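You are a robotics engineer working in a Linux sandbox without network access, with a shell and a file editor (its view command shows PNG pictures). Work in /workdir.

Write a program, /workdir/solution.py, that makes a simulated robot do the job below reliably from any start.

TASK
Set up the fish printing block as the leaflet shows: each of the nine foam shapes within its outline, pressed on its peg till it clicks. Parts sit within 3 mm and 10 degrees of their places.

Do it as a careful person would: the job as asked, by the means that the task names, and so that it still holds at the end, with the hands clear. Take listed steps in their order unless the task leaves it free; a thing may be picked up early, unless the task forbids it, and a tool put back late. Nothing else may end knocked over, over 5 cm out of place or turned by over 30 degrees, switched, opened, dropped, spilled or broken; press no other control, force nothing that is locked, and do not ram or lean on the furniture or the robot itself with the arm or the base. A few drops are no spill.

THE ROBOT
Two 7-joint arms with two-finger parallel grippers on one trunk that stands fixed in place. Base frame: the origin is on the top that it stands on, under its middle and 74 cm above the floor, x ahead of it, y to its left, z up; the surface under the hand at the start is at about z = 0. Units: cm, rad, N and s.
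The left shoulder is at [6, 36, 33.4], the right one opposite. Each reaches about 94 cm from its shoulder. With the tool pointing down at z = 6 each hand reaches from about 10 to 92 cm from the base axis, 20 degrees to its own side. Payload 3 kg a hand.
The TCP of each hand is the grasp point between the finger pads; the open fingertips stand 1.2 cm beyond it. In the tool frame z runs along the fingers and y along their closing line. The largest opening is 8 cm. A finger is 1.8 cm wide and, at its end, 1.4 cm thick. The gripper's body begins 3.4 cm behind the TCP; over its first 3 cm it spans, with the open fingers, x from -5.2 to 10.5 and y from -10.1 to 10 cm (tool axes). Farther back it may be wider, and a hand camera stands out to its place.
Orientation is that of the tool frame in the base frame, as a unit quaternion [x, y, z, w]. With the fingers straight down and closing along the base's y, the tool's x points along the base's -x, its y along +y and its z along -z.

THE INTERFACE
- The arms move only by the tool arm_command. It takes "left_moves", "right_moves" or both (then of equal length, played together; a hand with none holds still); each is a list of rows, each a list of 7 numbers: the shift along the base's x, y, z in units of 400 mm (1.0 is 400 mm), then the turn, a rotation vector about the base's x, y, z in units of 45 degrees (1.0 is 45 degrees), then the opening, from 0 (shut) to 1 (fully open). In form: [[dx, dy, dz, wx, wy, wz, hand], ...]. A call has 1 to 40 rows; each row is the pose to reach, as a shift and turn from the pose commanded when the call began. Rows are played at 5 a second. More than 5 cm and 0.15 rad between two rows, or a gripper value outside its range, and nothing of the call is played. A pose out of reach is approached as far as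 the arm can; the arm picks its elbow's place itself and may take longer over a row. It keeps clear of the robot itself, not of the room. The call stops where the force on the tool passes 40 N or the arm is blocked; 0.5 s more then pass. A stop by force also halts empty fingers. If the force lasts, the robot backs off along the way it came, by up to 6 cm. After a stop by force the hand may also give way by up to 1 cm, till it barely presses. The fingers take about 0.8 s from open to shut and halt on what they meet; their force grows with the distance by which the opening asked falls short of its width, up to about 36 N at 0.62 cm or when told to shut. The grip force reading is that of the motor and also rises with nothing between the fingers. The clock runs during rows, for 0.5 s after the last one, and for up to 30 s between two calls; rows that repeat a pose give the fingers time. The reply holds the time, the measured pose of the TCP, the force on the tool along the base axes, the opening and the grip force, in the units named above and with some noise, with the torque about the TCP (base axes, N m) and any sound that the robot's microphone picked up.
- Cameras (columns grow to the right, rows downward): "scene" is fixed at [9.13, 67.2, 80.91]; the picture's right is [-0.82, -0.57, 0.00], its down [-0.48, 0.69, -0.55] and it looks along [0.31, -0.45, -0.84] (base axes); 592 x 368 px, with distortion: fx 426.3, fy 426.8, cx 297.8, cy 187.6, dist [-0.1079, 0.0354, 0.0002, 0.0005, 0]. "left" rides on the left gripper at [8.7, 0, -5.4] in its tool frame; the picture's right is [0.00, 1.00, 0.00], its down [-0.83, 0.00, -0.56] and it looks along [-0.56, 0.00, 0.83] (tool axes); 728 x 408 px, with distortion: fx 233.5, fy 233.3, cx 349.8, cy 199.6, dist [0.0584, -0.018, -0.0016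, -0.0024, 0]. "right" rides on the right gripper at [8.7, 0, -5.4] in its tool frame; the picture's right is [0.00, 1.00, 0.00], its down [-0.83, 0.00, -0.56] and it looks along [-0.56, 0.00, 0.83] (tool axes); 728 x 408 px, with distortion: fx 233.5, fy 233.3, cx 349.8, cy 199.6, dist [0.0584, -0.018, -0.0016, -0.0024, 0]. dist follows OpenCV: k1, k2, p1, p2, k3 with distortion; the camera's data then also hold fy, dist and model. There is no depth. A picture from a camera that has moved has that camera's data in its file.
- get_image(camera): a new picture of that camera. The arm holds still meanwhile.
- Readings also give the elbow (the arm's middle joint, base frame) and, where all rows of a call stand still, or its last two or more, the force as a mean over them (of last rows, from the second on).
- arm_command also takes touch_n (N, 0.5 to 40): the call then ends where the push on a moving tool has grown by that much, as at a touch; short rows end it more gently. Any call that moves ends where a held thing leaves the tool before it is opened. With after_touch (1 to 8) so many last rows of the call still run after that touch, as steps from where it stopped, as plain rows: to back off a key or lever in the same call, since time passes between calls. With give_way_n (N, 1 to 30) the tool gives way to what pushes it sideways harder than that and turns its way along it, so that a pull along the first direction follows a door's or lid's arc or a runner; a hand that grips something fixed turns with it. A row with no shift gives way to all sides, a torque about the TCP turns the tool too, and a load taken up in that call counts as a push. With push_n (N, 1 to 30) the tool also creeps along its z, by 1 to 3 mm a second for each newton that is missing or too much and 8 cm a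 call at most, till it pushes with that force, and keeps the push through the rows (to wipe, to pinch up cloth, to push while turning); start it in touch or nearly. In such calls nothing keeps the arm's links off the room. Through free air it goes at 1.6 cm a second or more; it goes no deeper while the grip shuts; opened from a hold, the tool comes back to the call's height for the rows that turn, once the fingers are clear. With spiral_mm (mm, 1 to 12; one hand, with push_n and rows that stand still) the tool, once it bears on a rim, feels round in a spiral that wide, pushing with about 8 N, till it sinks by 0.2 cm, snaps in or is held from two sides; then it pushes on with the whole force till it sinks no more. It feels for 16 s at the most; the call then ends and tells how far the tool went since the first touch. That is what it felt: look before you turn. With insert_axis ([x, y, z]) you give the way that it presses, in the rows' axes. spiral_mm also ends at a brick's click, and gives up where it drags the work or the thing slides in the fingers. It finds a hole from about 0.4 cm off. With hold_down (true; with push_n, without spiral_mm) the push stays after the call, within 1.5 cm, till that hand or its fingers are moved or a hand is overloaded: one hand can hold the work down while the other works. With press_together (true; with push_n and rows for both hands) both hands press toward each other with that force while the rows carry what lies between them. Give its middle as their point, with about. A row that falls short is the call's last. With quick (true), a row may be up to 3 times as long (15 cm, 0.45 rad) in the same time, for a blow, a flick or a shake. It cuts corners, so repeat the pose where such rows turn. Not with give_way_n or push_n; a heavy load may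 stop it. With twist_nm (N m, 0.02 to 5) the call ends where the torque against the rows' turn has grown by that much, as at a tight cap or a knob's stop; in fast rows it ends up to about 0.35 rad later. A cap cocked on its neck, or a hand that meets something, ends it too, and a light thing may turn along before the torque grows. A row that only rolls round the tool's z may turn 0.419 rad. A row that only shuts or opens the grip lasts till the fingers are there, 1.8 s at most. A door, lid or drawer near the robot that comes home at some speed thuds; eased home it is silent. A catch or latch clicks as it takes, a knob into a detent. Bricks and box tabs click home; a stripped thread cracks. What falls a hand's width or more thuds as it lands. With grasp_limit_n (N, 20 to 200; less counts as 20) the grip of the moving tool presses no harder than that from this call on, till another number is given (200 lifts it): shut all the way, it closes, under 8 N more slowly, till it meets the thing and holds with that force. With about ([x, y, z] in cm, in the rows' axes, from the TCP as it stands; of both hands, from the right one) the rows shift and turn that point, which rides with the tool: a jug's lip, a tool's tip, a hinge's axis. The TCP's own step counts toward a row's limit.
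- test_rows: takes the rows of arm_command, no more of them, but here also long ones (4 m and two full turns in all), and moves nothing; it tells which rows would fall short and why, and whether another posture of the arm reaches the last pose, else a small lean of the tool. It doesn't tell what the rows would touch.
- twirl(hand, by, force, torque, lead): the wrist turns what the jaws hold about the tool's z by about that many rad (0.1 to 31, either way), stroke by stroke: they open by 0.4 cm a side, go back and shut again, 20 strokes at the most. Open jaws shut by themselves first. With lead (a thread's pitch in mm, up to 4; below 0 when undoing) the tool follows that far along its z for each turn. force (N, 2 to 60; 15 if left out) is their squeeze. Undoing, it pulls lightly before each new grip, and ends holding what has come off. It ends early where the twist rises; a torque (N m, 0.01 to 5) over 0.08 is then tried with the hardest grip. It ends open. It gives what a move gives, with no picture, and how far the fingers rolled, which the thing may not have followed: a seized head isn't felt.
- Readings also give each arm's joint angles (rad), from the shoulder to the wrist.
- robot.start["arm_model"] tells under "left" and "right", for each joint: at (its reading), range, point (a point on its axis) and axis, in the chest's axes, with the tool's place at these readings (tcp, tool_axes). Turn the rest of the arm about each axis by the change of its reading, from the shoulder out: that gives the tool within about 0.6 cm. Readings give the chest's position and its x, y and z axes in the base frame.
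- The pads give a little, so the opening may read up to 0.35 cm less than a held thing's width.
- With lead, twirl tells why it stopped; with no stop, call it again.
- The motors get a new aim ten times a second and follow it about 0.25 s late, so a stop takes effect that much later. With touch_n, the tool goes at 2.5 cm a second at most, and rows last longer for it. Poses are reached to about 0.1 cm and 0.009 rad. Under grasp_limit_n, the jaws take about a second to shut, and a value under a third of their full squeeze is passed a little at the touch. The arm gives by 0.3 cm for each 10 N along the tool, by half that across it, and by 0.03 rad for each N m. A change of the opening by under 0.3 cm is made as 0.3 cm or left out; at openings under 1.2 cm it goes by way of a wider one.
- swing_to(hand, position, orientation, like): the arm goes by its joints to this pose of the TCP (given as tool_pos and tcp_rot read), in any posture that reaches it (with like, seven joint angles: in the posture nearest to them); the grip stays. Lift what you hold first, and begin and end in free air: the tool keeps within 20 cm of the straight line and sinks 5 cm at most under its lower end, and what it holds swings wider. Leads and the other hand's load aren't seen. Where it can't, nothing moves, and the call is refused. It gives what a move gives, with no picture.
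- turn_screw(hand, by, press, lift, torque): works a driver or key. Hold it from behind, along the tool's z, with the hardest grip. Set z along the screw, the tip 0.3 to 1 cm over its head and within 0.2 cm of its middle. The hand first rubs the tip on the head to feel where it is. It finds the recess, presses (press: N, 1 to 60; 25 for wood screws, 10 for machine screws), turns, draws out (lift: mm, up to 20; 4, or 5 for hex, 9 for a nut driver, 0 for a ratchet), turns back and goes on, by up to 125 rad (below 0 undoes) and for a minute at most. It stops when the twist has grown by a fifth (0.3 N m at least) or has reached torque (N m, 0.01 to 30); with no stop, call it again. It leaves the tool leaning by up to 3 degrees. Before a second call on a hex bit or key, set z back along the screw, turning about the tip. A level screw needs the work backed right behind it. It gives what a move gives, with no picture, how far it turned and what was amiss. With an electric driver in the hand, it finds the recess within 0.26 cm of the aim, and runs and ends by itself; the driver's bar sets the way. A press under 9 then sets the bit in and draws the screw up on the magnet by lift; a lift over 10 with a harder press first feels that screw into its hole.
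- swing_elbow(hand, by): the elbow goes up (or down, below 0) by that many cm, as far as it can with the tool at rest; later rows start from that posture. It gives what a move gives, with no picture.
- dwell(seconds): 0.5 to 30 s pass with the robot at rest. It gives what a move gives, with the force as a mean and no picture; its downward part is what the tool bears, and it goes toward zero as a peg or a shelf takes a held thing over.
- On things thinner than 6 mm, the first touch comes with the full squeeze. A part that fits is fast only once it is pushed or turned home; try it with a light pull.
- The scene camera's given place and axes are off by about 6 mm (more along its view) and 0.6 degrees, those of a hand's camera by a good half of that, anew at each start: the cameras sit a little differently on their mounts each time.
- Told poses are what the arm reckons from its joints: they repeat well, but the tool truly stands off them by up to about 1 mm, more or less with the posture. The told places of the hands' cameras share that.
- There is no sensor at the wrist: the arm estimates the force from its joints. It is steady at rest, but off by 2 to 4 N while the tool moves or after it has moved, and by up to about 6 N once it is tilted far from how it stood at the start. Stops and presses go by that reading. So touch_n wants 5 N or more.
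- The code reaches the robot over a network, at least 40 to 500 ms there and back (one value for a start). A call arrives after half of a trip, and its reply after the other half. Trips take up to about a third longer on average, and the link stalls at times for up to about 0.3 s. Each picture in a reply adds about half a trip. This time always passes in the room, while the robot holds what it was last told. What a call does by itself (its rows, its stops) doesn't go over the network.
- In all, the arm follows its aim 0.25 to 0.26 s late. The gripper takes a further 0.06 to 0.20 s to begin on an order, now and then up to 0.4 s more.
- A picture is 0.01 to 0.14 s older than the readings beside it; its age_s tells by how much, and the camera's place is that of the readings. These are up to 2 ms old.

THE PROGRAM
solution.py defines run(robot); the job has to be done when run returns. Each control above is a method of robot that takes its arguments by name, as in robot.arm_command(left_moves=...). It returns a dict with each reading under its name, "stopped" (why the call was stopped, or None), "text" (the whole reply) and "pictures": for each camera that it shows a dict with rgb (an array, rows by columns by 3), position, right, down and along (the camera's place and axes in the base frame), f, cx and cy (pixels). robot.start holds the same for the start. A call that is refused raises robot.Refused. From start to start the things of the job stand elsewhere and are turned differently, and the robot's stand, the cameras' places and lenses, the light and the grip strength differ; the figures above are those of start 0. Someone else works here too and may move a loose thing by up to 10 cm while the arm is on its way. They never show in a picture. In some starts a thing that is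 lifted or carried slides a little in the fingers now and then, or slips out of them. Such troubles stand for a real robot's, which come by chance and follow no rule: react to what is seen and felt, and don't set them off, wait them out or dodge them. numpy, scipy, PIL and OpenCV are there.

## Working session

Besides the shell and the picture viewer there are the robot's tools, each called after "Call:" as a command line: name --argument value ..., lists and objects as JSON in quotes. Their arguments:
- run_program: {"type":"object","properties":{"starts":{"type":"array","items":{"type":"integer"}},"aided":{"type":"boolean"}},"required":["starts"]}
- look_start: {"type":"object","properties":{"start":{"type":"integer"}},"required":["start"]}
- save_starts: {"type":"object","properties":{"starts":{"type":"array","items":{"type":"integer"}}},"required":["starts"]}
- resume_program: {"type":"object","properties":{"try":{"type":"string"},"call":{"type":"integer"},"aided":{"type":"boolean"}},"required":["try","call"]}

Start 0 reads:
t: 0.0
left_tool_pos: [53.59, 40.52, 29.0]
left_tcp_rot: [0.0, 1.0, 0.0, 0.0]
left_ft_force: [0.0, 0.0, 0.0]
left_ft_torque: [0.0, 0.0, 0.0]
left_opening: 8.01
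left_grip_force: 0.0
left_joint angles: [-0.14, -0.157, 0.044, 2.365, 0.009, 0.934, -0.101]
left_elbow: [9.21, 36.11, 65.9]
right_tool_pos: [60.21, -9.81, 32.28]
right_tcp_rot: [0.0, 1.0, 0.0, 0.0]
right_ft_force: [0.0, 0.0, 0.0]
right_ft_torque: [0.0, 0.0, 0.0]
right_opening: 8.01
right_grip_force: 0.0
right_joint angles: [0.36, 0.171, 0.096, 1.874, -0.019, 1.098, 0.463]
right_elbow: [18.3, -30.5, 63.2]
chest position: [-0.03, -0.0, 33.41]
chest axes: [[1.0, 0.0, 0.0], [0.0, 1.0, 0.0], [0.0, 0.0, 1.0]]
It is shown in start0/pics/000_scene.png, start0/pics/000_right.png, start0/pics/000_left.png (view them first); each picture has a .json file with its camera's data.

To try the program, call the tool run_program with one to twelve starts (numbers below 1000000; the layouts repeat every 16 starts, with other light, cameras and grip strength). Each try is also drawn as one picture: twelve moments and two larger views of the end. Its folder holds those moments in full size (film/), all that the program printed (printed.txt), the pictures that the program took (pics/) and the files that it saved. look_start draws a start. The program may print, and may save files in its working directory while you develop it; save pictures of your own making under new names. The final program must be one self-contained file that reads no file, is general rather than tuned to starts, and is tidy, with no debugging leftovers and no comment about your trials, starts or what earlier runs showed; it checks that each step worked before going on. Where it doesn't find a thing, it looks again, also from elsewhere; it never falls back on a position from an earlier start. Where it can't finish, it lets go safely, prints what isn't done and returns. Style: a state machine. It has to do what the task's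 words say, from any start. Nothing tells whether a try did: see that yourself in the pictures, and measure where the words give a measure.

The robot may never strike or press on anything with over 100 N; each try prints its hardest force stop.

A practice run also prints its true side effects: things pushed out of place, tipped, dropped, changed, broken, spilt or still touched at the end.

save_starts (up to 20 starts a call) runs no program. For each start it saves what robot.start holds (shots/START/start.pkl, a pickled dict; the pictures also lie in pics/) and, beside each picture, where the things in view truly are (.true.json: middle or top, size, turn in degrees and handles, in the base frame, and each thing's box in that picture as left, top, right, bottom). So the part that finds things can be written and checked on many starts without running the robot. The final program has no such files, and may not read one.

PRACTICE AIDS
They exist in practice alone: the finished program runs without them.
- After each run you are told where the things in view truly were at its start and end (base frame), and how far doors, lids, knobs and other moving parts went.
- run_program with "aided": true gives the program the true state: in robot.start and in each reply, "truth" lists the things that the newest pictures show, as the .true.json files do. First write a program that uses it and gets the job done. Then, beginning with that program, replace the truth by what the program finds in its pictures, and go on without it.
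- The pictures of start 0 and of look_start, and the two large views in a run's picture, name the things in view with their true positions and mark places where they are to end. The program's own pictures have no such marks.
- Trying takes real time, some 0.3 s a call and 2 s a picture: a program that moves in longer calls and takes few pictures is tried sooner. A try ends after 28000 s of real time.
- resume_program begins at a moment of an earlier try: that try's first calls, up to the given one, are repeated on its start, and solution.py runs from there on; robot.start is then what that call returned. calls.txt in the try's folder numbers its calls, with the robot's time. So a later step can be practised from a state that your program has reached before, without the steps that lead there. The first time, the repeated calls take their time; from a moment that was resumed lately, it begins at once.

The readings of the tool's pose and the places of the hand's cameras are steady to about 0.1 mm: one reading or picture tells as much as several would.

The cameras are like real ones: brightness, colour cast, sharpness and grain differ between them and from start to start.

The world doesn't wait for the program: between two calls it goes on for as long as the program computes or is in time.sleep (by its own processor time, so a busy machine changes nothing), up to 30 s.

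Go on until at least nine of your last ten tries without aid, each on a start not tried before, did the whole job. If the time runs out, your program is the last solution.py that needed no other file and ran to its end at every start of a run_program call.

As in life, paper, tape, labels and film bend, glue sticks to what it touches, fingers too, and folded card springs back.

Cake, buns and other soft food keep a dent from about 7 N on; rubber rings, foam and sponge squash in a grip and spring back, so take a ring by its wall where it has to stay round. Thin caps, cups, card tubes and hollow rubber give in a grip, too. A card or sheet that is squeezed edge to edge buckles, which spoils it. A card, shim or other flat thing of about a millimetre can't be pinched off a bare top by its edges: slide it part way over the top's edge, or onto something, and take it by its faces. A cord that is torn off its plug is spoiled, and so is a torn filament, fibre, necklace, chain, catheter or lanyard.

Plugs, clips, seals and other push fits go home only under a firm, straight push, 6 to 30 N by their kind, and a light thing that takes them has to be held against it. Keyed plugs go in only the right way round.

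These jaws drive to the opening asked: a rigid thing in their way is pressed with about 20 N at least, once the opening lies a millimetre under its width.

```bash
cd /workdir; ls -laR . | head -50; cat start0/pics/*.json; nproc; free -g; python3 -V; python3 -c "import cv2, scipy, numpy; print(cv2.__version__, scipy.__version__, numpy.__version__)"
```

```text
.:
total 16
drwxr-xr-x  4 agent agent 4096 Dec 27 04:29 .
drwxr-xr-x 22 root  root  4096 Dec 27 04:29 ..
drwxr-xr-x  2 agent agent 4096 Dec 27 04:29 pics
drwxr-xr-x  3 agent agent 4096 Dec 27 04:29 start0

./pics:
total 8
drwxr-xr-x 2 agent agent 4096 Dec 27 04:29 .
drwxr-xr-x 4 agent agent 4096 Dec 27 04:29 ..

./start0:
total 12
drwxr-xr-x 3 agent agent 4096 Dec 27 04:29 .
drwxr-xr-x 4 agent agent 4096 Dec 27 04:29 ..
drwxr-xr-x 2 agent agent 4096 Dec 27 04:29 pics

./start0/pics:
total 1016
drwxr-xr-x 2 agent agent   4096 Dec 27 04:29 .
drwxr-xr-x 3 agent agent   4096 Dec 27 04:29 ..
-rw-r--r-- 1 agent agent    270 Jan  1  1970 000_left.json
-rw-r--r-- 1 agent agent 368584 Jan  1  1970 000_left.png
-rw-r--r-- 1 agent agent    270 Jan  1  1970 000_right.json
-rw-r--r-- 1 agent agent 349118 Jan  1  1970 000_right.png
-rw-r--r-- 1 agent agent    271 Jan  1  1970 000_scene.json
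-rw-r--r-- 1 agent agent 297262 Jan  1  1970 000_scene.png
{"position": [45.02, 40.52, 34.39], "right": [-0.0001, 1.0, -0.0013], "down": [0.827, 0.0008, 0.5621], "along": [0.5621, -0.001, -0.827], "f": 233.5, "cx": 349.8, "cy": 199.6, "fy": 233.3, "dist": [0.0584, -0.018, -0.0016, -0.0024, 0], "model": "radial", "age_s": 0.048}{"position": [51.52, -9.79, 37.56], "right": [0.0004, 1.0, -0.0011], "down": [0.827, 0.0002, 0.5622], "along": [0.5622, -0.0012, -0.827], "f": 233.5, "cx": 349.8, "cy": 199.6, "fy": 233.3, "dist": [0.0584, -0.018, -0.0016, -0.0024, 0], "model": "radial", "age_s": 0.046}{"position": [9.13, 67.2, 80.91], "right": [-0.8226, -0.5687, 0.0], "down": [-0.4751, 0.6872, -0.5495], "along": [0.3125, -0.452, -0.8355], "f": 426.3, "cx": 297.8, "cy": 187.6, "fy": 426.8, "dist": [-0.1079, 0.0354, 0.0002, 0.0005, 0], "model": "radial", "age_s": 0.035}2
               total        used        free      shared  buff/cache   available
Mem:               3           0           3           0           0           3
Swap:              0           0           0
Python 3.13.15
4.12.0 1.16.1 2.3.5
```

View /workdir/start0/pics/000_scene.png

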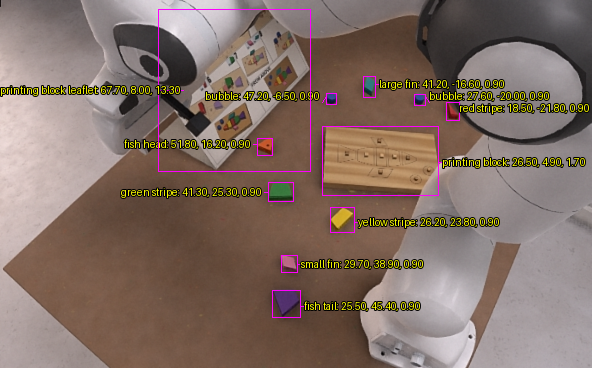

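View /workdir/start0/pics/000_right.png

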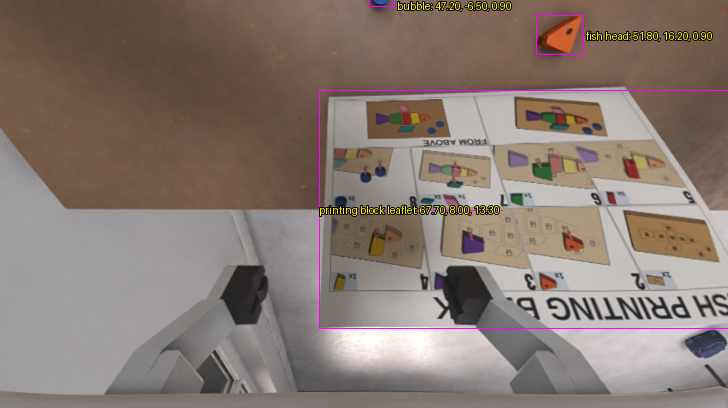

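View /workdir/start0/pics/000_left.png

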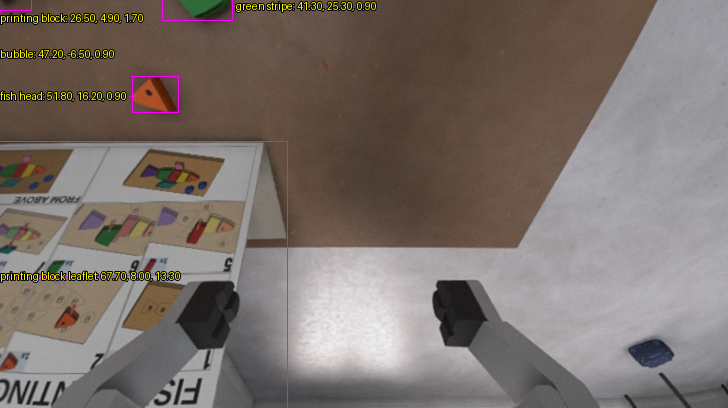

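Call:
save_starts --starts '[0,1,2,3,4,5,6,7,8,9,10,11,12,13,14,15]'

```text
shots/0: start.pkl, pics/000_scene.true.json, pics/000_right.true.json, pics/000_left.true.json
shots/1: start.pkl, pics/000_scene.true.json, pics/000_right.true.json, pics/000_left.true.json
shots/2: start.pkl, pics/000_scene.true.json, pics/000_right.true.json, pics/000_left.true.json
shots/3: start.pkl, pics/000_scene.true.json, pics/000_right.true.json, pics/000_left.true.json
shots/4: start.pkl, pics/000_scene.true.json, pics/000_right.true.json, pics/000_left.true.json
shots/5: start.pkl, pics/000_scene.true.json, pics/000_right.true.json, pics/000_left.true.json
shots/6: start.pkl, pics/000_scene.true.json, pics/000_right.true.json, pics/000_left.true.json
shots/7: start.pkl, pics/000_scene.true.json, pics/000_right.true.json, pics/000_left.true.json
shots/8: start.pkl, pics/000_scene.true.json, pics/000_right.true.json, pics/000_left.true.json
shots/9: start.pkl, pics/000_scene.true.json, pics/000_right.true.json, pics/000_left.true.json
shots/10: start.pkl, pics/000_scene.true.json, pics/000_right.true.json, pics/000_left.true.json
shots/11: start.pkl, pics/000_scene.true.json, pics/000_right.true.json, pics/000_left.true.json
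shots/12: start.pkl, pics/000_scene.true.json, pics/000_right.true.json, pics/000_left.true.json
shots/13: start.pkl, pics/000_scene.true.json, pics/000_right.true.json, pics/000_left.true.json
shots/14: start.pkl, pics/000_scene.true.json, pics/000_right.true.json, pics/000_left.true.json
shots/15: start.pkl, pics/000_scene.true.json, pics/000_right.true.json, pics/000_left.true.json
```

```bash
cd /workdir; ls shots/0 shots/0/pics; cat shots/0/pics/000_scene.true.json; echo; python3 -c "
import pickle
s=pickle.load(open('shots/0/start.pkl','rb'))
for k,v in s.items():
    if k=='pictures':
        for c,p in v.items(): print(c,{a:(b if a!='rgb' else b.shape) for a,b in p.items()})
    else: print(k,':',v)
"
python3 -c "
import cv2,numpy as np
for j in range(2):
  ims=[cv2.imread(f'shots/{i}/pics/000_scene.png') for i in range(8*j,8*j+8)]
  print([i.shape for i in ims])
  ims=[cv2.resize(i,(592,368)) for i in ims]
  cv2.imwrite(f'pics/m{j}.png',np.vstack([np.hstack(ims[k:k+2]) for k in range(0,8,2)]))
"
```

```text
shots/0:
pics
start.pkl

shots/0/pics:
000_left.json
000_left.png
000_left.true.json
000_right.json
000_right.png
000_right.true.json
000_scene.json
000_scene.png
000_scene.true.json
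{"time_s": 0.0, "things": [{"name": "printing block", "centre": [26.5, 4.9, 1.7], "size": [27.0, 17.0, 3.4], "yaw": 29.0, "tilt": 0, "foot_top_z": [0.0, 3.4], "box": [322, 126, 438, 195]}, {"name": "fish head", "centre": [51.8, 16.2, 0.9], "size": [3.5, 3.9, 1.7], "yaw": 98.0, "tilt": 0, "foot_top_z": [0.0, 1.7], "box": [257, 138, 272, 155]}, {"name": "yellow stripe", "centre": [26.2, 23.8, 0.9], "size": [2.7, 5.4, 1.7], "yaw": 170.0, "tilt": 0, "foot_top_z": [0.0, 1.7], "box": [330, 207, 354, 232]}, {"name": "red stripe", "centre": [18.5, -21.8, 0.9], "size": [2.4, 5.6, 1.7], "yaw": 29.0, "tilt": 0, "foot_top_z": [0.0, 1.7], "box": [446, 102, 459, 120]}, {"name": "green stripe", "centre": [41.3, 25.3, 0.9], "size": [3.9, 5.4, 1.7], "yaw": -54.0, "tilt": 0, "foot_top_z": [0.0, 1.7], "box": [268, 182, 293, 201]}, {"name": "fish tail", "centre": [25.5, 45.4, 0.9], "size": [4.2, 5.4, 1.7], "yaw": 56.0, "tilt": 0, "foot_top_z": [0.0, 1.7], "box": [272, 290, 300, 317]}, {"name": "large fin", "centre": [41.2, -16.6, 0.9], "size": [6.0, 2.6, 1.7], "yaw": 108.0, "tilt": 0, "foot_top_z": [0.0, 1.7], "box": [363, 76, 375, 97]}, {"name": "small fin", "centre": [29.7, 38.9, 0.9], "size": [4.0, 2.4, 1.7], "yaw": -160.0, "tilt": 0, "foot_top_z": [0.0, 1.7], "box": [281, 255, 297, 272]}, {"name": "bubble", "centre": [47.2, -6.5, 0.9], "size": [2.6, 2.6, 1.7], "yaw": -146.0, "tilt": 0, "foot_top_z": [0.0, 1.7], "box": [326, 93, 336, 104]}, {"name": "bubble", "centre": [27.6, -20.0, 0.9], "size": [2.6, 2.6, 1.7], "yaw": -107.0, "tilt": 0, "foot_top_z": [0.0, 1.7], "box": [414, 94, 425, 105]}, {"name": "printing block leaflet", "centre": [67.7, 8.0, 13.3], "size": [42.0, 19.3, 26.5], "yaw": -89.0, "tilt": 0, "foot_top_z": [0.0, 26.5], "box": [158, 9, 310, 171]}]}
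stopped : None
text : t: 0.0
left_tool_pos: [53.59, 40.52, 29.0]
left_tcp_rot: [0.0, 1.0, 0.0, 0.0]
left_ft_force: [0.0, 0.0, 0.0]
left_ft_torque: [0.0, 0.0, 0.0]
left_opening: 8.01
left_grip_force: 0.0
left_joint angles: [-0.14, -0.157, 0.044, 2.365, 0.009, 0.934, -0.101]
left_elbow: [9.21, 36.11, 65.9]
right_tool_pos: [60.21, -9.81, 32.28]
right_tcp_rot: [0.0, 1.0, 0.0, 0.0]
right_ft_force: [0.0, 0.0, 0.0]
right_ft_torque: [0.0, 0.0, 0.0]
right_opening: 8.01
right_grip_force: 0.0
right_joint angles: [0.36, 0.171, 0.096, 1.874, -0.019, 1.098, 0.463]
right_elbow: [18.3, -30.5, 63.2]
chest position: [-0.03, -0.0, 33.41]
chest axes: [[1.0, 0.0, 0.0], [0.0, 1.0, 0.0], [0.0, 0.0, 1.0]]
t : 0.0
left_tool_pos : [53.59, 40.52, 29.0]
left_tcp_rot : [0.0, 1.0, 0.0, 0.0]
left_ft_force : [0.0, 0.0, 0.0]
left_ft_torque : [0.0, 0.0, 0.0]
left_opening : 8.01
left_grip_force : 0.0
left_joint angles : [-0.14, -0.157, 0.044, 2.365, 0.009, 0.934, -0.101]
left_elbow : [9.21, 36.11, 65.9]
right_tool_pos : [60.21, -9.81, 32.28]
right_tcp_rot : [0.0, 1.0, 0.0, 0.0]
right_ft_force : [0.0, 0.0, 0.0]
right_ft_torque : [0.0, 0.0, 0.0]
right_opening : 8.01
right_grip_force : 0.0
right_joint angles : [0.36, 0.171, 0.096, 1.874, -0.019, 1.098, 0.463]
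right_elbow : [18.3, -30.5, 63.2]
chest position : [-0.03, -0.0, 33.41]
chest axes : [[1.0, 0.0, 0.0], [0.0, 1.0, 0.0], [0.0, 0.0, 1.0]]
scene {'position': array([ 9.13, 67.2 , 80.91]), 'right': array([-0.8226, -0.5687,  0.    ]), 'down': array([-0.4751,  0.6872, -0.5495]), 'along': array([ 0.3125, -0.452 , -0.8355]), 'f': 426.3, 'cx': 297.8, 'cy': 187.6, 'fy': 426.8, 'dist': array([-0.1079,  0.0354,  0.0002,  0.0005,  0.    ]), 'model': 'radial', 'age_s': 0.035, 'rgb': (368, 592, 3)}
right {'position': array([51.52, -9.79, 37.56]), 'right': array([ 4.0e-04,  1.0e+00, -1.1e-03]), 'down': array([8.270e-01, 2.000e-04, 5.622e-01]), 'along': array([ 0.5622, -0.0012, -0.827 ]), 'f': 233.5, 'cx': 349.8, 'cy': 199.6, 'fy': 233.3, 'dist': array([ 0.0584, -0.018 , -0.0016, -0.0024,  0.    ]), 'model': 'radial', 'age_s': 0.046, 'rgb': (408, 728, 3)}
left {'position': array([45.02, 40.52, 34.39]), 'right': array([-1.0e-04,  1.0e+00, -1.3e-03]), 'down': array([8.270e-01, 8.000e-04, 5.621e-01]), 'along': array([ 0.5621, -0.001 , -0.827 ]), 'f': 233.5, 'cx': 349.8, 'cy': 199.6, 'fy': 233.3, 'dist': array([ 0.0584, -0.018 , -0.0016, -0.0024,  0.    ]), 'model': 'radial', 'age_s': 0.048, 'rgb': (408, 728, 3)}
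arm_model : {'left': {'at': [-0.1398, -0.15691, 0.04416, 2.3644, 0.00873, 0.9341, -0.1014], 'range': [[-2.86234, 2.86234], [-1.72788, 1.72788], [-2.86234, 2.86234], [0.10472, 3.03687], [-2.86234, 2.86234], [-0.57596, 3.12414], [-3.64774, 2.07694]], 'point': [[6.0, 36.0, 0.0], [6.0, 36.0, 0.0], [1.11, 35.31, 31.22], [9.22, 36.09, 32.5], [44.82, 39.63, 16.3], [44.82, 39.63, 16.3], [53.58, 40.52, 5.59]], 'axis': [[0.0, 0.0, -1.0], [-0.1394, 0.9902, 0.0], [0.1547, 0.0218, -0.9877], [-0.096, 0.9954, 0.0069], [-0.7998, -0.0813, 0.5948], [-0.1012, 0.9949, -0.0001], [0.0002, 0.0001, 1.0]], 'slides': [False, False, False, False, False, False, False], 'tcp': [53.58, 40.52, -4.41], 'tool_axes': [[-1.0, 0.0, 0.0002], [0.0, 1.0, -0.0001], [-0.0002, -0.0001, -1.0]]}, 'right': {'at': [0.35954, 0.17052, 0.09599, 1.87466, -0.01833, 1.09729, 0.46286], 'range': [[-2.86234, 2.86234], [-1.72788, 1.72788], [-2.86234, 2.86234], [0.10472, 3.03687], [-2.86234, 2.86234], [-0.57596, 3.12414], [-3.64774, 2.07694]], 'point': [[6.0, -36.0, 0.0], [6.0, -36.0, 0.0], [11.02, -34.11, 31.15], [18.32, -30.52, 29.75], [52.33, -13.73, 19.58], [52.33, -13.73, 19.58], [60.21, -9.8, 8.88]], 'axis': [[0.0, 0.0, 1.0], [-0.3519, 0.936, 0.0], [0.1588, 0.0597, 0.9855], [-0.4387, 0.8985, 0.0163], [0.7964, 0.3972, -0.456], [-0.4463, 0.8949, -0.0001], [0.0001, 0.0, -1.0]], 'slides': [False, False, False, False, False, False, False], 'tcp': [60.21, -9.8, -1.12], 'tool_axes': [[-1.0, 0.0002, -0.0001], [0.0002, 1.0, 0.0], [0.0001, 0.0, -1.0]]}}
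[(368, 592, 3), (368, 592, 3), (368, 592, 3), (368, 592, 3), (368, 592, 3), (368, 592, 3), (368, 592, 3), (368, 592, 3)]
[(368, 592, 3), (368, 592, 3), (368, 592, 3), (368, 592, 3), (368, 592, 3), (368, 592, 3), (368, 592, 3), (368, 592, 3)]
```

View /workdir/pics/m0.png

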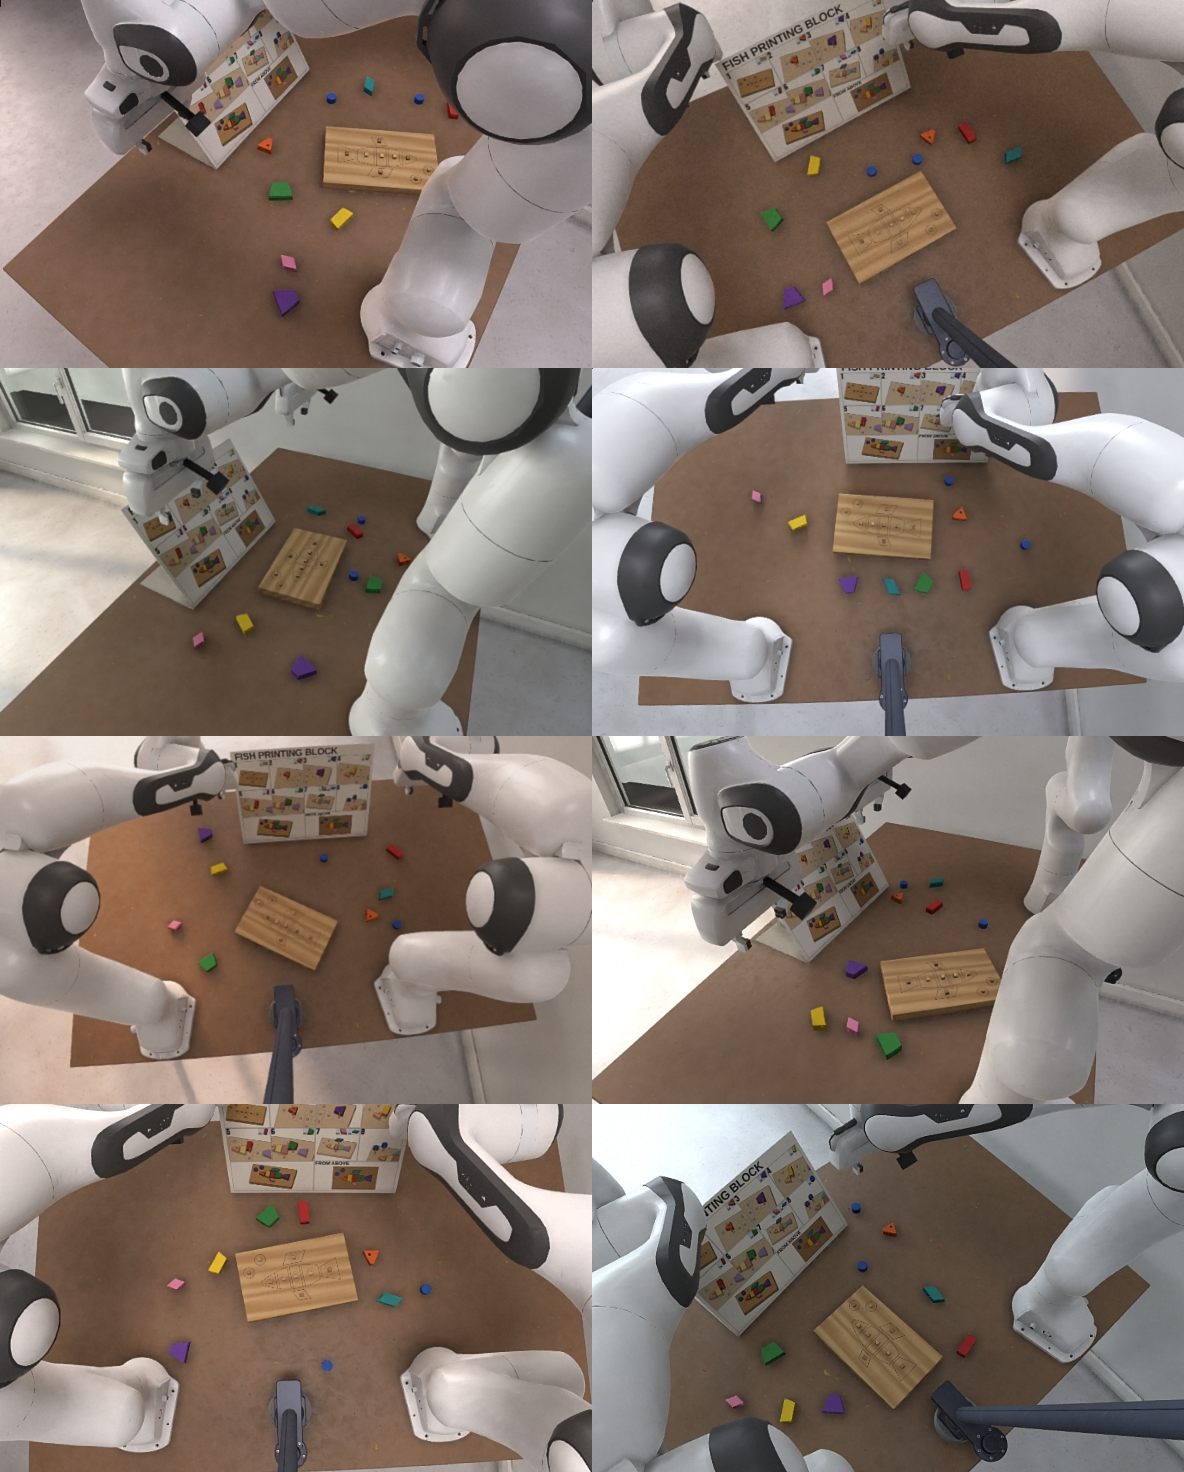

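View /workdir/pics/m1.png

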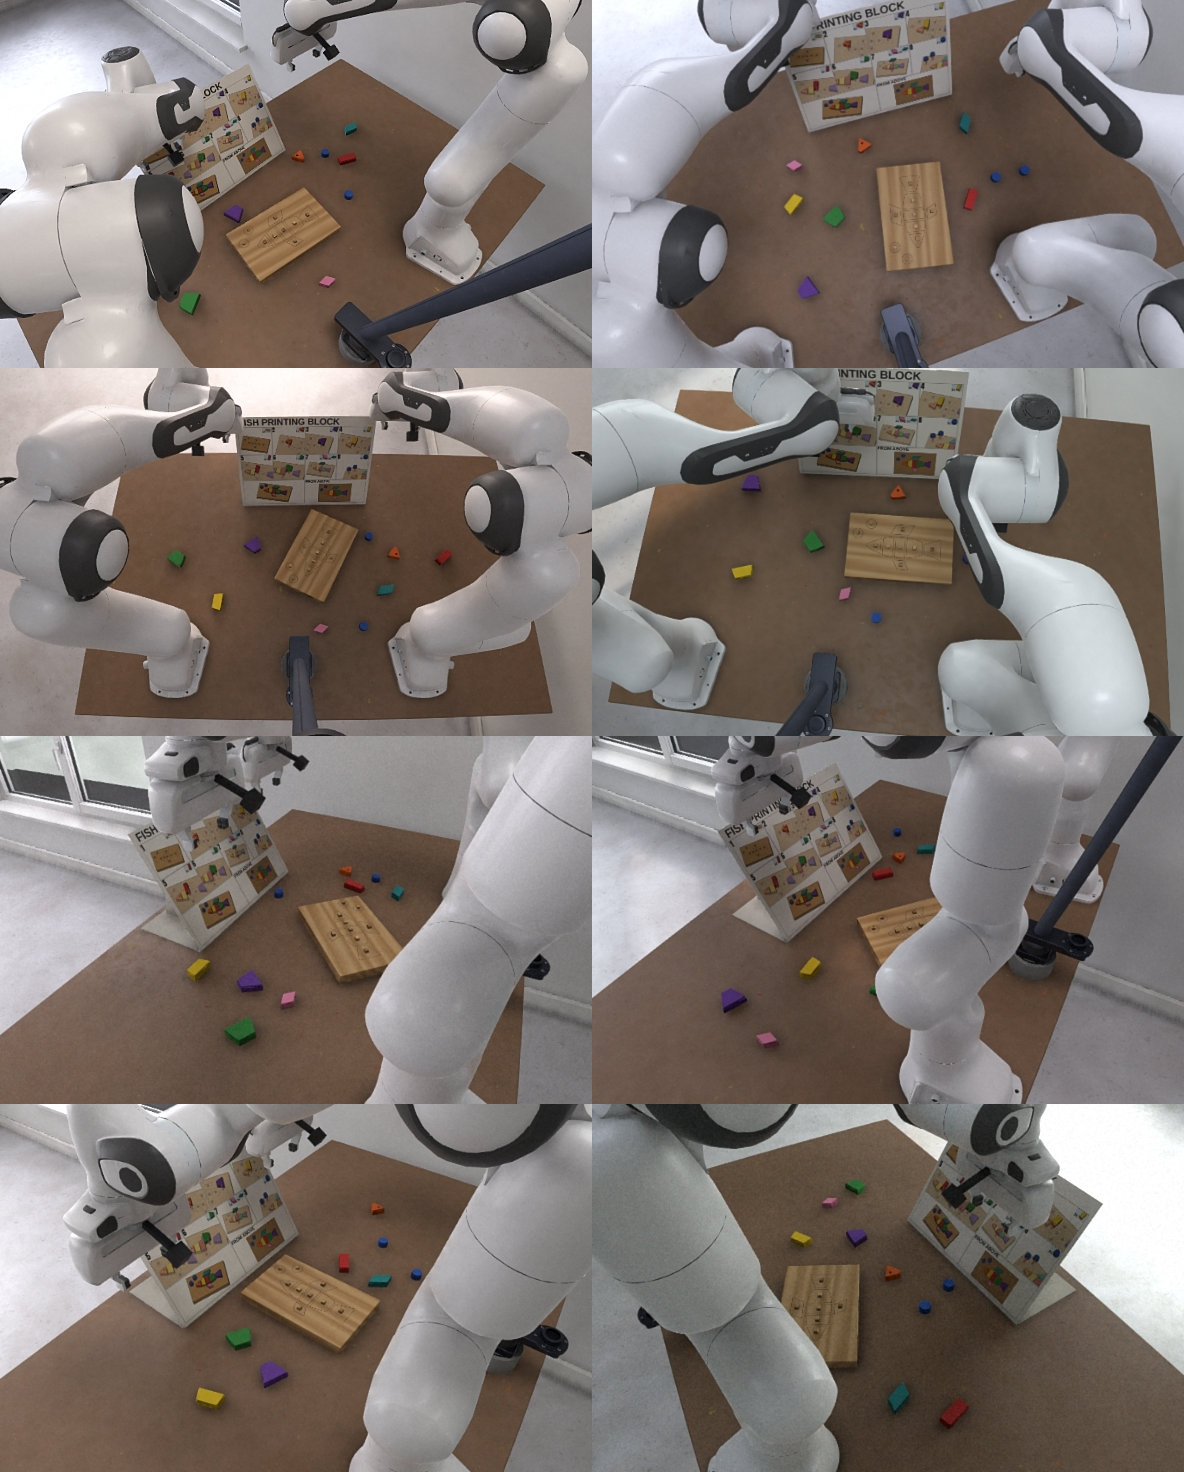

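```bash
cd /workdir; python3 -c "
import json,pickle
for i in range(16):
    th={}
    for c in ['scene','left','right']:
        for t in json.load(open(f'shots/{i}/pics/000_{c}.true.json'))['things']:
            th[(t['name'],tuple(t['centre']))]=t
    s=pickle.load(open(f'shots/{i}/start.pkl','rb'))
    print('START',i,'L',s['left_tool_pos'],s['left_tcp_rot'],'R',s['right_tool_pos'],s['right_tcp_rot'],'cam',s['pictures']['scene']['position'],s['pictures']['scene']['f'],s['pictures']['left']['f'],s['pictures']['left']['rgb'].shape,s['pictures']['right']['f'], s['chest position'], s['arm_model']['left']['point'][0])
    print('   ','; '.join(f\"{t['name'].replace('printing block','pb')} {t['centre'][:2]} {t['size']} {t['yaw']:.0f}\" + (' TILT' if t['tilt'] else '') for k,t in sorted(th.items())))
"
```

```text
START 0 L [53.59, 40.52, 29.0] [0.0, 1.0, 0.0, 0.0] R [60.21, -9.81, 32.28] [0.0, 1.0, 0.0, 0.0] cam [ 9.13 67.2  80.91] 426.3 233.5 (408, 728, 3) 233.5 [-0.03, -0.0, 33.41] [6.0, 36.0, 0.0]
    bubble [27.6, -20.0] [2.6, 2.6, 1.7] -107; bubble [47.2, -6.5] [2.6, 2.6, 1.7] -146; fish head [51.8, 16.2] [3.5, 3.9, 1.7] 98; fish tail [25.5, 45.4] [4.2, 5.4, 1.7] 56; green stripe [41.3, 25.3] [3.9, 5.4, 1.7] -54; large fin [41.2, -16.6] [6.0, 2.6, 1.7] 108; pb [26.5, 4.9] [27.0, 17.0, 3.4] 29; pb leaflet [67.7, 8.0] [42.0, 19.3, 26.5] -89; red stripe [18.5, -21.8] [2.4, 5.6, 1.7] 29; small fin [29.7, 38.9] [4.0, 2.4, 1.7] -160; yellow stripe [26.2, 23.8] [2.7, 5.4, 1.7] 170
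START 1 L [60.55, 27.81, 33.03] [0.0, 1.0, 0.0, 0.0] R [50.58, -21.77, 30.14] [0.0, 1.0, 0.0, 0.0] cam [  3.35   9.78 105.03] 430.0 233.5 (408, 728, 3) 233.5 [0.0, -0.0, 33.42] [6.0, 36.0, 0.0]
    bubble [36.4, -13.7] [2.6, 2.6, 1.7] -11; bubble [38.5, -1.8] [2.6, 2.6, 1.7] -135; fish head [40.9, -19.7] [3.5, 3.9, 1.7] 115; fish tail [18.1, 28.6] [4.2, 5.4, 1.7] 177; green stripe [37.9, 25.8] [3.9, 5.4, 1.7] -79; large fin [26.6, -36.9] [6.0, 2.6, 1.7] -93; pb [23.3, 0.0] [27.0, 17.0, 3.4] 94; pb leaflet [63.6, 0.1] [42.0, 19.3, 26.5] -84; red stripe [37.4, -29.1] [2.4, 5.6, 1.7] -86; small fin [16.5, 19.9] [4.0, 2.4, 1.7] -18; yellow stripe [46.1, 11.0] [2.7, 5.4, 1.7] 59
START 2 L [52.91, 27.89, 34.59] [0.0, 1.0, 0.0, 0.001] R [50.1, -19.57, 35.1] [0.0, 1.0, 0.0, 0.0] cam [ 9.4  71.33 73.93] 368.4 233.5 (408, 728, 3) 233.5 [0.0, -0.0, 33.41] [6.0, 36.0, 0.0]
    bubble [24.5, -0.7] [2.6, 2.6, 1.7] -102; bubble [30.0, -26.5] [2.6, 2.6, 1.7] 25; fish head [13.6, -13.1] [3.5, 3.9, 1.7] 134; fish tail [26.0, 31.8] [4.2, 5.4, 1.7] -116; green stripe [18.2, 0.5] [3.9, 5.4, 1.7] -174; large fin [45.5, -25.3] [6.0, 2.6, 1.7] -11; pb [38.1, 1.3] [27.0, 17.0, 3.4] -86; pb leaflet [66.6, 5.8] [42.0, 19.3, 26.5] -94; red stripe [30.1, -19.9] [2.4, 5.6, 1.7] -128; small fin [51.0, 35.2] [4.0, 2.4, 1.7] -49; yellow stripe [43.6, 26.0] [2.7, 5.4, 1.7] 52
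START 3 L [62.31, 22.38, 33.41] [0.0, 1.0, 0.0, -0.001] R [52.89, -22.89, 25.79] [0.0, 1.0, 0.0, 0.0] cam [  7.04  -0.14 107.14] 388.1 233.5 (408, 728, 3) 233.5 [-0.02, -0.0, 33.4] [6.0, 36.0, 0.0]
    bubble [30.1, -39.2] [2.6, 2.6, 1.7] 13; bubble [50.0, -18.9] [2.6, 2.6, 1.7] -151; fish head [39.4, -20.8] [3.5, 3.9, 1.7] -73; fish tail [20.8, 10.8] [4.2, 5.4, 1.7] 5; green stripe [20.2, -9.8] [3.9, 5.4, 1.7] -121; large fin [19.9, -0.8] [6.0, 2.6, 1.7] 22; pb [36.9, 0.6] [27.0, 17.0, 3.4] -97; pb leaflet [65.9, -10.3] [42.0, 19.3, 26.5] -92; red stripe [20.9, -21.1] [2.4, 5.6, 1.7] -84; small fin [47.7, 37.2] [4.0, 2.4, 1.7] -118; yellow stripe [39.2, 24.8] [2.7, 5.4, 1.7] 22
START 4 L [56.94, 16.81, 27.16] [0.0, 1.0, 0.0, 0.0] R [51.09, -41.92, 30.7] [0.0, 1.0, 0.0, 0.0] cam [ -5.2   -2.75 105.17] 349.5 233.5 (408, 728, 3) 233.5 [0.01, -0.0, 33.38] [6.0, 36.0, 0.0]
    bubble [23.7, -36.5] [2.6, 2.6, 1.7] -97; bubble [49.0, -16.6] [2.6, 2.6, 1.7] 48; fish head [27.5, -29.2] [3.5, 3.9, 1.7] 83; fish tail [62.2, 22.7] [4.2, 5.4, 1.7] 100; green stripe [17.2, 22.2] [3.9, 5.4, 1.7] -150; large fin [34.3, -35.0] [6.0, 2.6, 1.7] -78; pb [26.0, -2.1] [27.0, 17.0, 3.4] -121; pb leaflet [66.4, -11.4] [42.0, 19.3, 26.5] -91; red stripe [49.1, -40.6] [2.4, 5.6, 1.7] -48; small fin [30.3, 32.7] [4.0, 2.4, 1.7] 135; yellow stripe [48.3, 18.4] [2.7, 5.4, 1.7] -164
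START 5 L [49.38, 35.77, 29.39] [0.0, 1.0, 0.0, 0.0] R [53.8, -10.89, 31.21] [0.0, 1.0, 0.0, 0.0] cam [10.17 70.14 66.36] 375.1 233.5 (408, 728, 3) 233.5 [-0.0, 0.02, 33.41] [6.0, 36.0, 0.0]
    bubble [22.0, -17.3] [2.6, 2.6, 1.7] 146; bubble [51.0, -27.5] [2.6, 2.6, 1.7] 46; fish head [49.1, -19.2] [3.5, 3.9, 1.7] -47; fish tail [46.7, 14.1] [4.2, 5.4, 1.7] -90; green stripe [29.6, 29.8] [3.9, 5.4, 1.7] -132; large fin [41.5, -33.2] [6.0, 2.6, 1.7] 41; pb [25.4, 9.5] [27.0, 17.0, 3.4] 35; pb leaflet [66.7, -5.3] [42.0, 19.3, 26.5] -95; red stripe [37.6, -19.5] [2.4, 5.6, 1.7] 164; small fin [38.6, 29.2] [4.0, 2.4, 1.7] -7; yellow stripe [46.4, 30.5] [2.7, 5.4, 1.7] -140
START 6 L [61.6, 18.52, 26.18] [-0.001, 1.0, -0.001, 0.0] R [49.15, -28.73, 34.41] [0.0, 1.0, 0.0, 0.0] cam [ 13.48  -2.56 102.49] 418.3 233.5 (408, 728, 3) 233.5 [-0.0, -0.0, 33.39] [6.0, 36.0, 0.0]
    bubble [9.8, -9.1] [2.6, 2.6, 1.7] -42; bubble [27.3, -34.2] [2.6, 2.6, 1.7] -5; fish head [35.6, -21.2] [3.5, 3.9, 1.7] -1; fish tail [14.5, 26.5] [4.2, 5.4, 1.7] -103; green stripe [47.0, 3.8] [3.9, 5.4, 1.7] -138; large fin [25.0, -25.1] [6.0, 2.6, 1.7] -110; pb [31.3, -2.5] [27.0, 17.0, 3.4] -81; pb leaflet [62.8, -8.0] [42.0, 19.3, 26.5] -92; red stripe [47.9, -5.0] [2.4, 5.6, 1.7] 93; small fin [30.7, 27.1] [4.0, 2.4, 1.7] 130; yellow stripe [35.4, 16.6] [2.7, 5.4, 1.7] 60
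START 7 L [52.83, 29.17, 33.59] [-0.001, 1.0, -0.002, -0.001] R [48.27, -17.65, 32.95] [0.0, 1.0, 0.0, 0.0] cam [ -1.09  21.07 100.93] 427.4 233.5 (408, 728, 3) 233.5 [-0.0, -0.0, 33.4] [6.0, 36.0, 0.0]
    bubble [44.5, -8.9] [2.6, 2.6, 1.7] 172; bubble [60.3, -19.3] [2.6, 2.6, 1.7] 43; fish head [48.5, -21.5] [3.5, 3.9, 1.7] -119; fish tail [21.1, 18.7] [4.2, 5.4, 1.7] 137; green stripe [40.6, 22.8] [3.9, 5.4, 1.7] -7; large fin [26.4, -17.6] [6.0, 2.6, 1.7] 174; pb [25.3, 2.1] [27.0, 17.0, 3.4] -174; pb leaflet [63.0, 8.2] [42.0, 19.3, 26.5] -79; red stripe [11.1, -14.3] [2.4, 5.6, 1.7] 13; small fin [36.2, 36.2] [4.0, 2.4, 1.7] 72; yellow stripe [26.4, 27.8] [2.7, 5.4, 1.7] 42
START 8 L [59.03, 9.17, 26.13] [-0.001, 1.0, 0.0, -0.001] R [55.03, -33.94, 34.04] [0.0, 1.0, 0.0, 0.0] cam [-6.53 27.16 94.47] 382.7 233.5 (408, 728, 3) 233.5 [-0.0, -0.0, 33.42] [6.0, 36.0, 0.0]
    bubble [31.0, -30.0] [2.6, 2.6, 1.7] 38; bubble [47.4, -36.7] [2.6, 2.6, 1.7] -138; fish head [51.6, -29.5] [3.5, 3.9, 1.7] 2; fish tail [49.2, -1.4] [4.2, 5.4, 1.7] 106; green stripe [36.1, 23.8] [3.9, 5.4, 1.7] 32; large fin [49.1, -51.3] [6.0, 2.6, 1.7] -102; pb [34.5, -7.0] [27.0, 17.0, 3.4] -97; pb leaflet [66.8, -7.4] [42.0, 19.3, 26.5] -89; red stripe [40.9, -40.1] [2.4, 5.6, 1.7] -24; small fin [16.2, -5.5] [4.0, 2.4, 1.7] 92; yellow stripe [47.0, 30.0] [2.7, 5.4, 1.7] -7
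START 9 L [68.86, 4.51, 27.32] [0.0, 1.0, 0.0, 0.0] R [41.89, -44.1, 34.14] [0.001, 1.0, 0.0, 0.0] cam [ 12.36  -2.06 103.09] 394.8 233.5 (408, 728, 3) 233.5 [0.0, 0.0, 33.39] [6.0, 36.0, 0.0]
    bubble [28.0, -45.7] [2.6, 2.6, 1.7] 172; bubble [28.8, -37.6] [2.6, 2.6, 1.7] -80; fish head [48.8, -6.5] [3.5, 3.9, 1.7] -48; fish tail [17.6, 18.9] [4.2, 5.4, 1.7] -71; green stripe [32.8, 6.4] [3.9, 5.4, 1.7] -153; large fin [46.0, -35.6] [6.0, 2.6, 1.7] 145; pb [26.4, -13.1] [27.0, 17.0, 3.4] -13; pb leaflet [66.4, -15.2] [42.0, 19.3, 26.5] -93; red stripe [25.5, -28.9] [2.4, 5.6, 1.7] 51; small fin [49.9, 12.6] [4.0, 2.4, 1.7] 103; yellow stripe [40.0, 15.8] [2.7, 5.4, 1.7] -145
START 10 L [56.21, 24.68, 30.92] [0.001, 1.0, 0.0, 0.0] R [63.49, -28.96, 27.98] [0.0, 1.0, 0.0, 0.0] cam [ -6.04   1.68 106.27] 353.5 233.5 (408, 728, 3) 233.5 [-0.02, -0.0, 33.41] [6.0, 36.0, 0.0]
    bubble [11.4, -19.5] [2.6, 2.6, 1.7] -54; bubble [40.9, -23.1] [2.6, 2.6, 1.7] -127; fish head [35.2, -31.1] [3.5, 3.9, 1.7] 166; fish tail [37.3, 14.4] [4.2, 5.4, 1.7] 35; green stripe [33.0, 39.2] [3.9, 5.4, 1.7] -31; large fin [22.6, -27.2] [6.0, 2.6, 1.7] 98; pb [34.2, -5.9] [27.0, 17.0, 3.4] -26; pb leaflet [62.3, -1.8] [42.0, 19.3, 26.5] -89; red stripe [33.6, -47.3] [2.4, 5.6, 1.7] -141; small fin [10.7, -6.6] [4.0, 2.4, 1.7] -44; yellow stripe [18.7, 24.9] [2.7, 5.4, 1.7] -96
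START 11 L [51.68, 2.34, 32.13] [0.001, 1.0, -0.001, 0.0] R [40.54, -32.02, 31.01] [0.0, 1.0, 0.0, 0.0] cam [  4.41 -14.56 111.87] 450.7 233.5 (408, 728, 3) 233.5 [-0.0, -0.01, 33.42] [6.0, 36.0, 0.0]
    bubble [17.4, -10.3] [2.6, 2.6, 1.7] 84; bubble [34.6, -32.4] [2.6, 2.6, 1.7] 80; fish head [50.6, -12.6] [3.5, 3.9, 1.7] -56; fish tail [50.9, 26.9] [4.2, 5.4, 1.7] -179; green stripe [35.3, 8.0] [3.9, 5.4, 1.7] 131; large fin [49.6, -52.7] [6.0, 2.6, 1.7] -44; pb [35.5, -14.7] [27.0, 17.0, 3.4] -89; pb leaflet [65.2, -6.4] [42.0, 19.3, 26.5] -88; red stripe [37.1, -44.1] [2.4, 5.6, 1.7] 167; small fin [22.6, -1.9] [4.0, 2.4, 1.7] 174; yellow stripe [25.9, 25.1] [2.7, 5.4, 1.7] 17
START 12 L [48.87, 19.45, 33.58] [0.0, 1.0, 0.0, 0.0] R [58.97, -18.96, 28.79] [0.0, 1.0, 0.0, 0.0] cam [ 7.99 70.55 61.67] 413.9 233.5 (408, 728, 3) 233.5 [0.01, -0.02, 33.42] [6.0, 36.0, 0.0]
    bubble [32.3, -33.9] [2.6, 2.6, 1.7] 86; bubble [54.0, -14.1] [2.6, 2.6, 1.7] 17; fish head [41.2, -34.3] [3.5, 3.9, 1.7] 78; fish tail [43.5, 19.4] [4.2, 5.4, 1.7] -126; green stripe [37.8, 31.0] [3.9, 5.4, 1.7] 151; large fin [24.4, -28.7] [6.0, 2.6, 1.7] 86; pb [29.8, -4.5] [27.0, 17.0, 3.4] 135; pb leaflet [67.7, -6.1] [42.0, 19.3, 26.5] -92; red stripe [36.5, -26.7] [2.4, 5.6, 1.7] -103; small fin [33.8, 20.2] [4.0, 2.4, 1.7] 107; yellow stripe [55.5, 20.6] [2.7, 5.4, 1.7] 177
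START 13 L [53.56, 19.96, 32.29] [0.0, 1.0, 0.0, 0.0] R [50.65, -22.14, 33.01] [-0.001, 1.0, 0.0, 0.0] cam [-7.46 76.41 77.23] 455.0 233.5 (408, 728, 3) 233.5 [0.02, -0.0, 33.39] [6.0, 36.0, 0.0]
    bubble [54.0, -32.9] [2.6, 2.6, 1.7] 139; fish head [46.2, -21.3] [3.5, 3.9, 1.7] 73; fish tail [51.8, 42.6] [4.2, 5.4, 1.7] 159; green stripe [24.7, 23.8] [3.9, 5.4, 1.7] -90; large fin [41.5, -28.9] [6.0, 2.6, 1.7] -148; pb [26.6, 3.6] [27.0, 17.0, 3.4] -127; pb leaflet [61.4, 1.7] [42.0, 19.3, 26.5] -92; red stripe [46.5, -11.5] [2.4, 5.6, 1.7] -39; small fin [38.1, 46.4] [4.0, 2.4, 1.7] -132; yellow stripe [42.1, 27.0] [2.7, 5.4, 1.7] 4
START 14 L [51.98, 40.38, 27.37] [0.0, 1.0, 0.0, -0.001] R [57.32, -3.55, 26.65] [0.0, 1.0, 0.0, 0.0] cam [ 2.89 70.58 74.16] 450.2 233.5 (408, 728, 3) 233.5 [-0.02, -0.01, 33.4] [6.0, 36.0, 0.0]
    bubble [23.6, -12.9] [2.6, 2.6, 1.7] -138; bubble [36.1, -19.4] [2.6, 2.6, 1.7] -127; fish head [45.1, -32.5] [3.5, 3.9, 1.7] 146; fish tail [35.3, 30.7] [4.2, 5.4, 1.7] 157; green stripe [45.7, 27.6] [3.9, 5.4, 1.7] 147; large fin [29.9, -5.6] [6.0, 2.6, 1.7] -147; pb [39.9, 9.9] [27.0, 17.0, 3.4] 179; pb leaflet [66.8, 10.9] [42.0, 19.3, 26.5] -92; red stripe [40.4, -6.3] [2.4, 5.6, 1.7] -149; yellow stripe [41.1, 42.2] [2.7, 5.4, 1.7] -71
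START 15 L [63.93, 22.54, 27.11] [0.0, 1.0, 0.0, 0.0] R [51.14, -24.86, 27.98] [-0.001, 1.0, -0.001, -0.002] cam [  4.59 -70.23  75.86] 448.8 233.5 (408, 728, 3) 233.5 [0.0, 0.01, 33.42] [6.0, 36.0, 0.0]
    bubble [43.1, -18.3] [2.6, 2.6, 1.7] 113; bubble [51.4, -15.3] [2.6, 2.6, 1.7] 114; fish head [42.2, -5.9] [3.5, 3.9, 1.7] 145; fish tail [40.8, 10.1] [4.2, 5.4, 1.7] 178; green stripe [50.6, 30.5] [3.9, 5.4, 1.7] 18; large fin [26.8, -34.7] [6.0, 2.6, 1.7] -157; pb [22.1, -8.7] [27.0, 17.0, 3.4] 62; pb leaflet [66.2, -10.4] [42.0, 19.3, 26.5] -87; red stripe [34.1, -42.4] [2.4, 5.6, 1.7] 107; small fin [40.5, 26.9] [4.0, 2.4, 1.7] 31; yellow stripe [27.7, 16.3] [2.7, 5.4, 1.7] 31
```

Call:
look_start --start 3

```text
t: 0.0
left_tool_pos: [62.31, 22.38, 33.41]
left_tcp_rot: [0.0, 1.0, 0.0, -0.001]
left_ft_force: [0.0, 0.0, 0.0]
left_ft_torque: [0.0, 0.0, 0.0]
left_opening: 8.0
left_grip_force: 0.1
left_joint angles: [0.152, 0.094, 0.089, 1.946, -0.009, 1.103, 0.244]
left_elbow: [16.91, 33.58, 64.11]
right_tool_pos: [52.89, -22.89, 25.79]
right_tcp_rot: [0.0, 1.0, 0.0, 0.0]
right_ft_force: [0.0, 0.0, 0.0]
right_ft_torque: [0.0, 0.0, 0.0]
right_opening: 8.0
right_grip_force: 0.1
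right_joint angles: [0.178, -0.086, 0.094, 2.375, 0.01, 0.852, 0.265]
right_elbow: [11.31, -34.32, 65.6]
chest position: [-0.02, -0.0, 33.4]
chest axes: [[1.0, -0.0002, 0.0], [0.0002, 1.0, 0.0], [0.0, 0.0, 1.0]]
pictures: runs/002_start3/pics/000_scene.png, runs/002_start3/pics/000_right.png, runs/002_start3/pics/000_left.png
```

View /workdir/runs/002_start3/pics/000_scene.png

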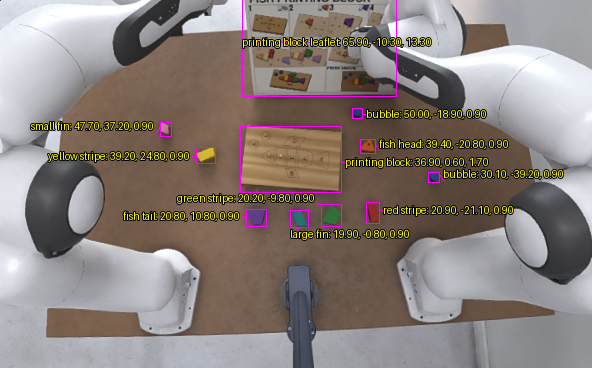

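```bash
cd /workdir; python3 -c "
import cv2,numpy as np
ims=[]
for i,c in [(3,'right'),(0,'right'),(6,'left'),(11,'left')]:
    ims.append(cv2.rotate(cv2.imread(f'shots/{i}/pics/000_{c}.png'),cv2.ROTATE_180))
cv2.imwrite('pics/m.png',np.vstack([np.hstack(ims[:2]),np.hstack(ims[2:])]))
"
```

```text
(no output)
```

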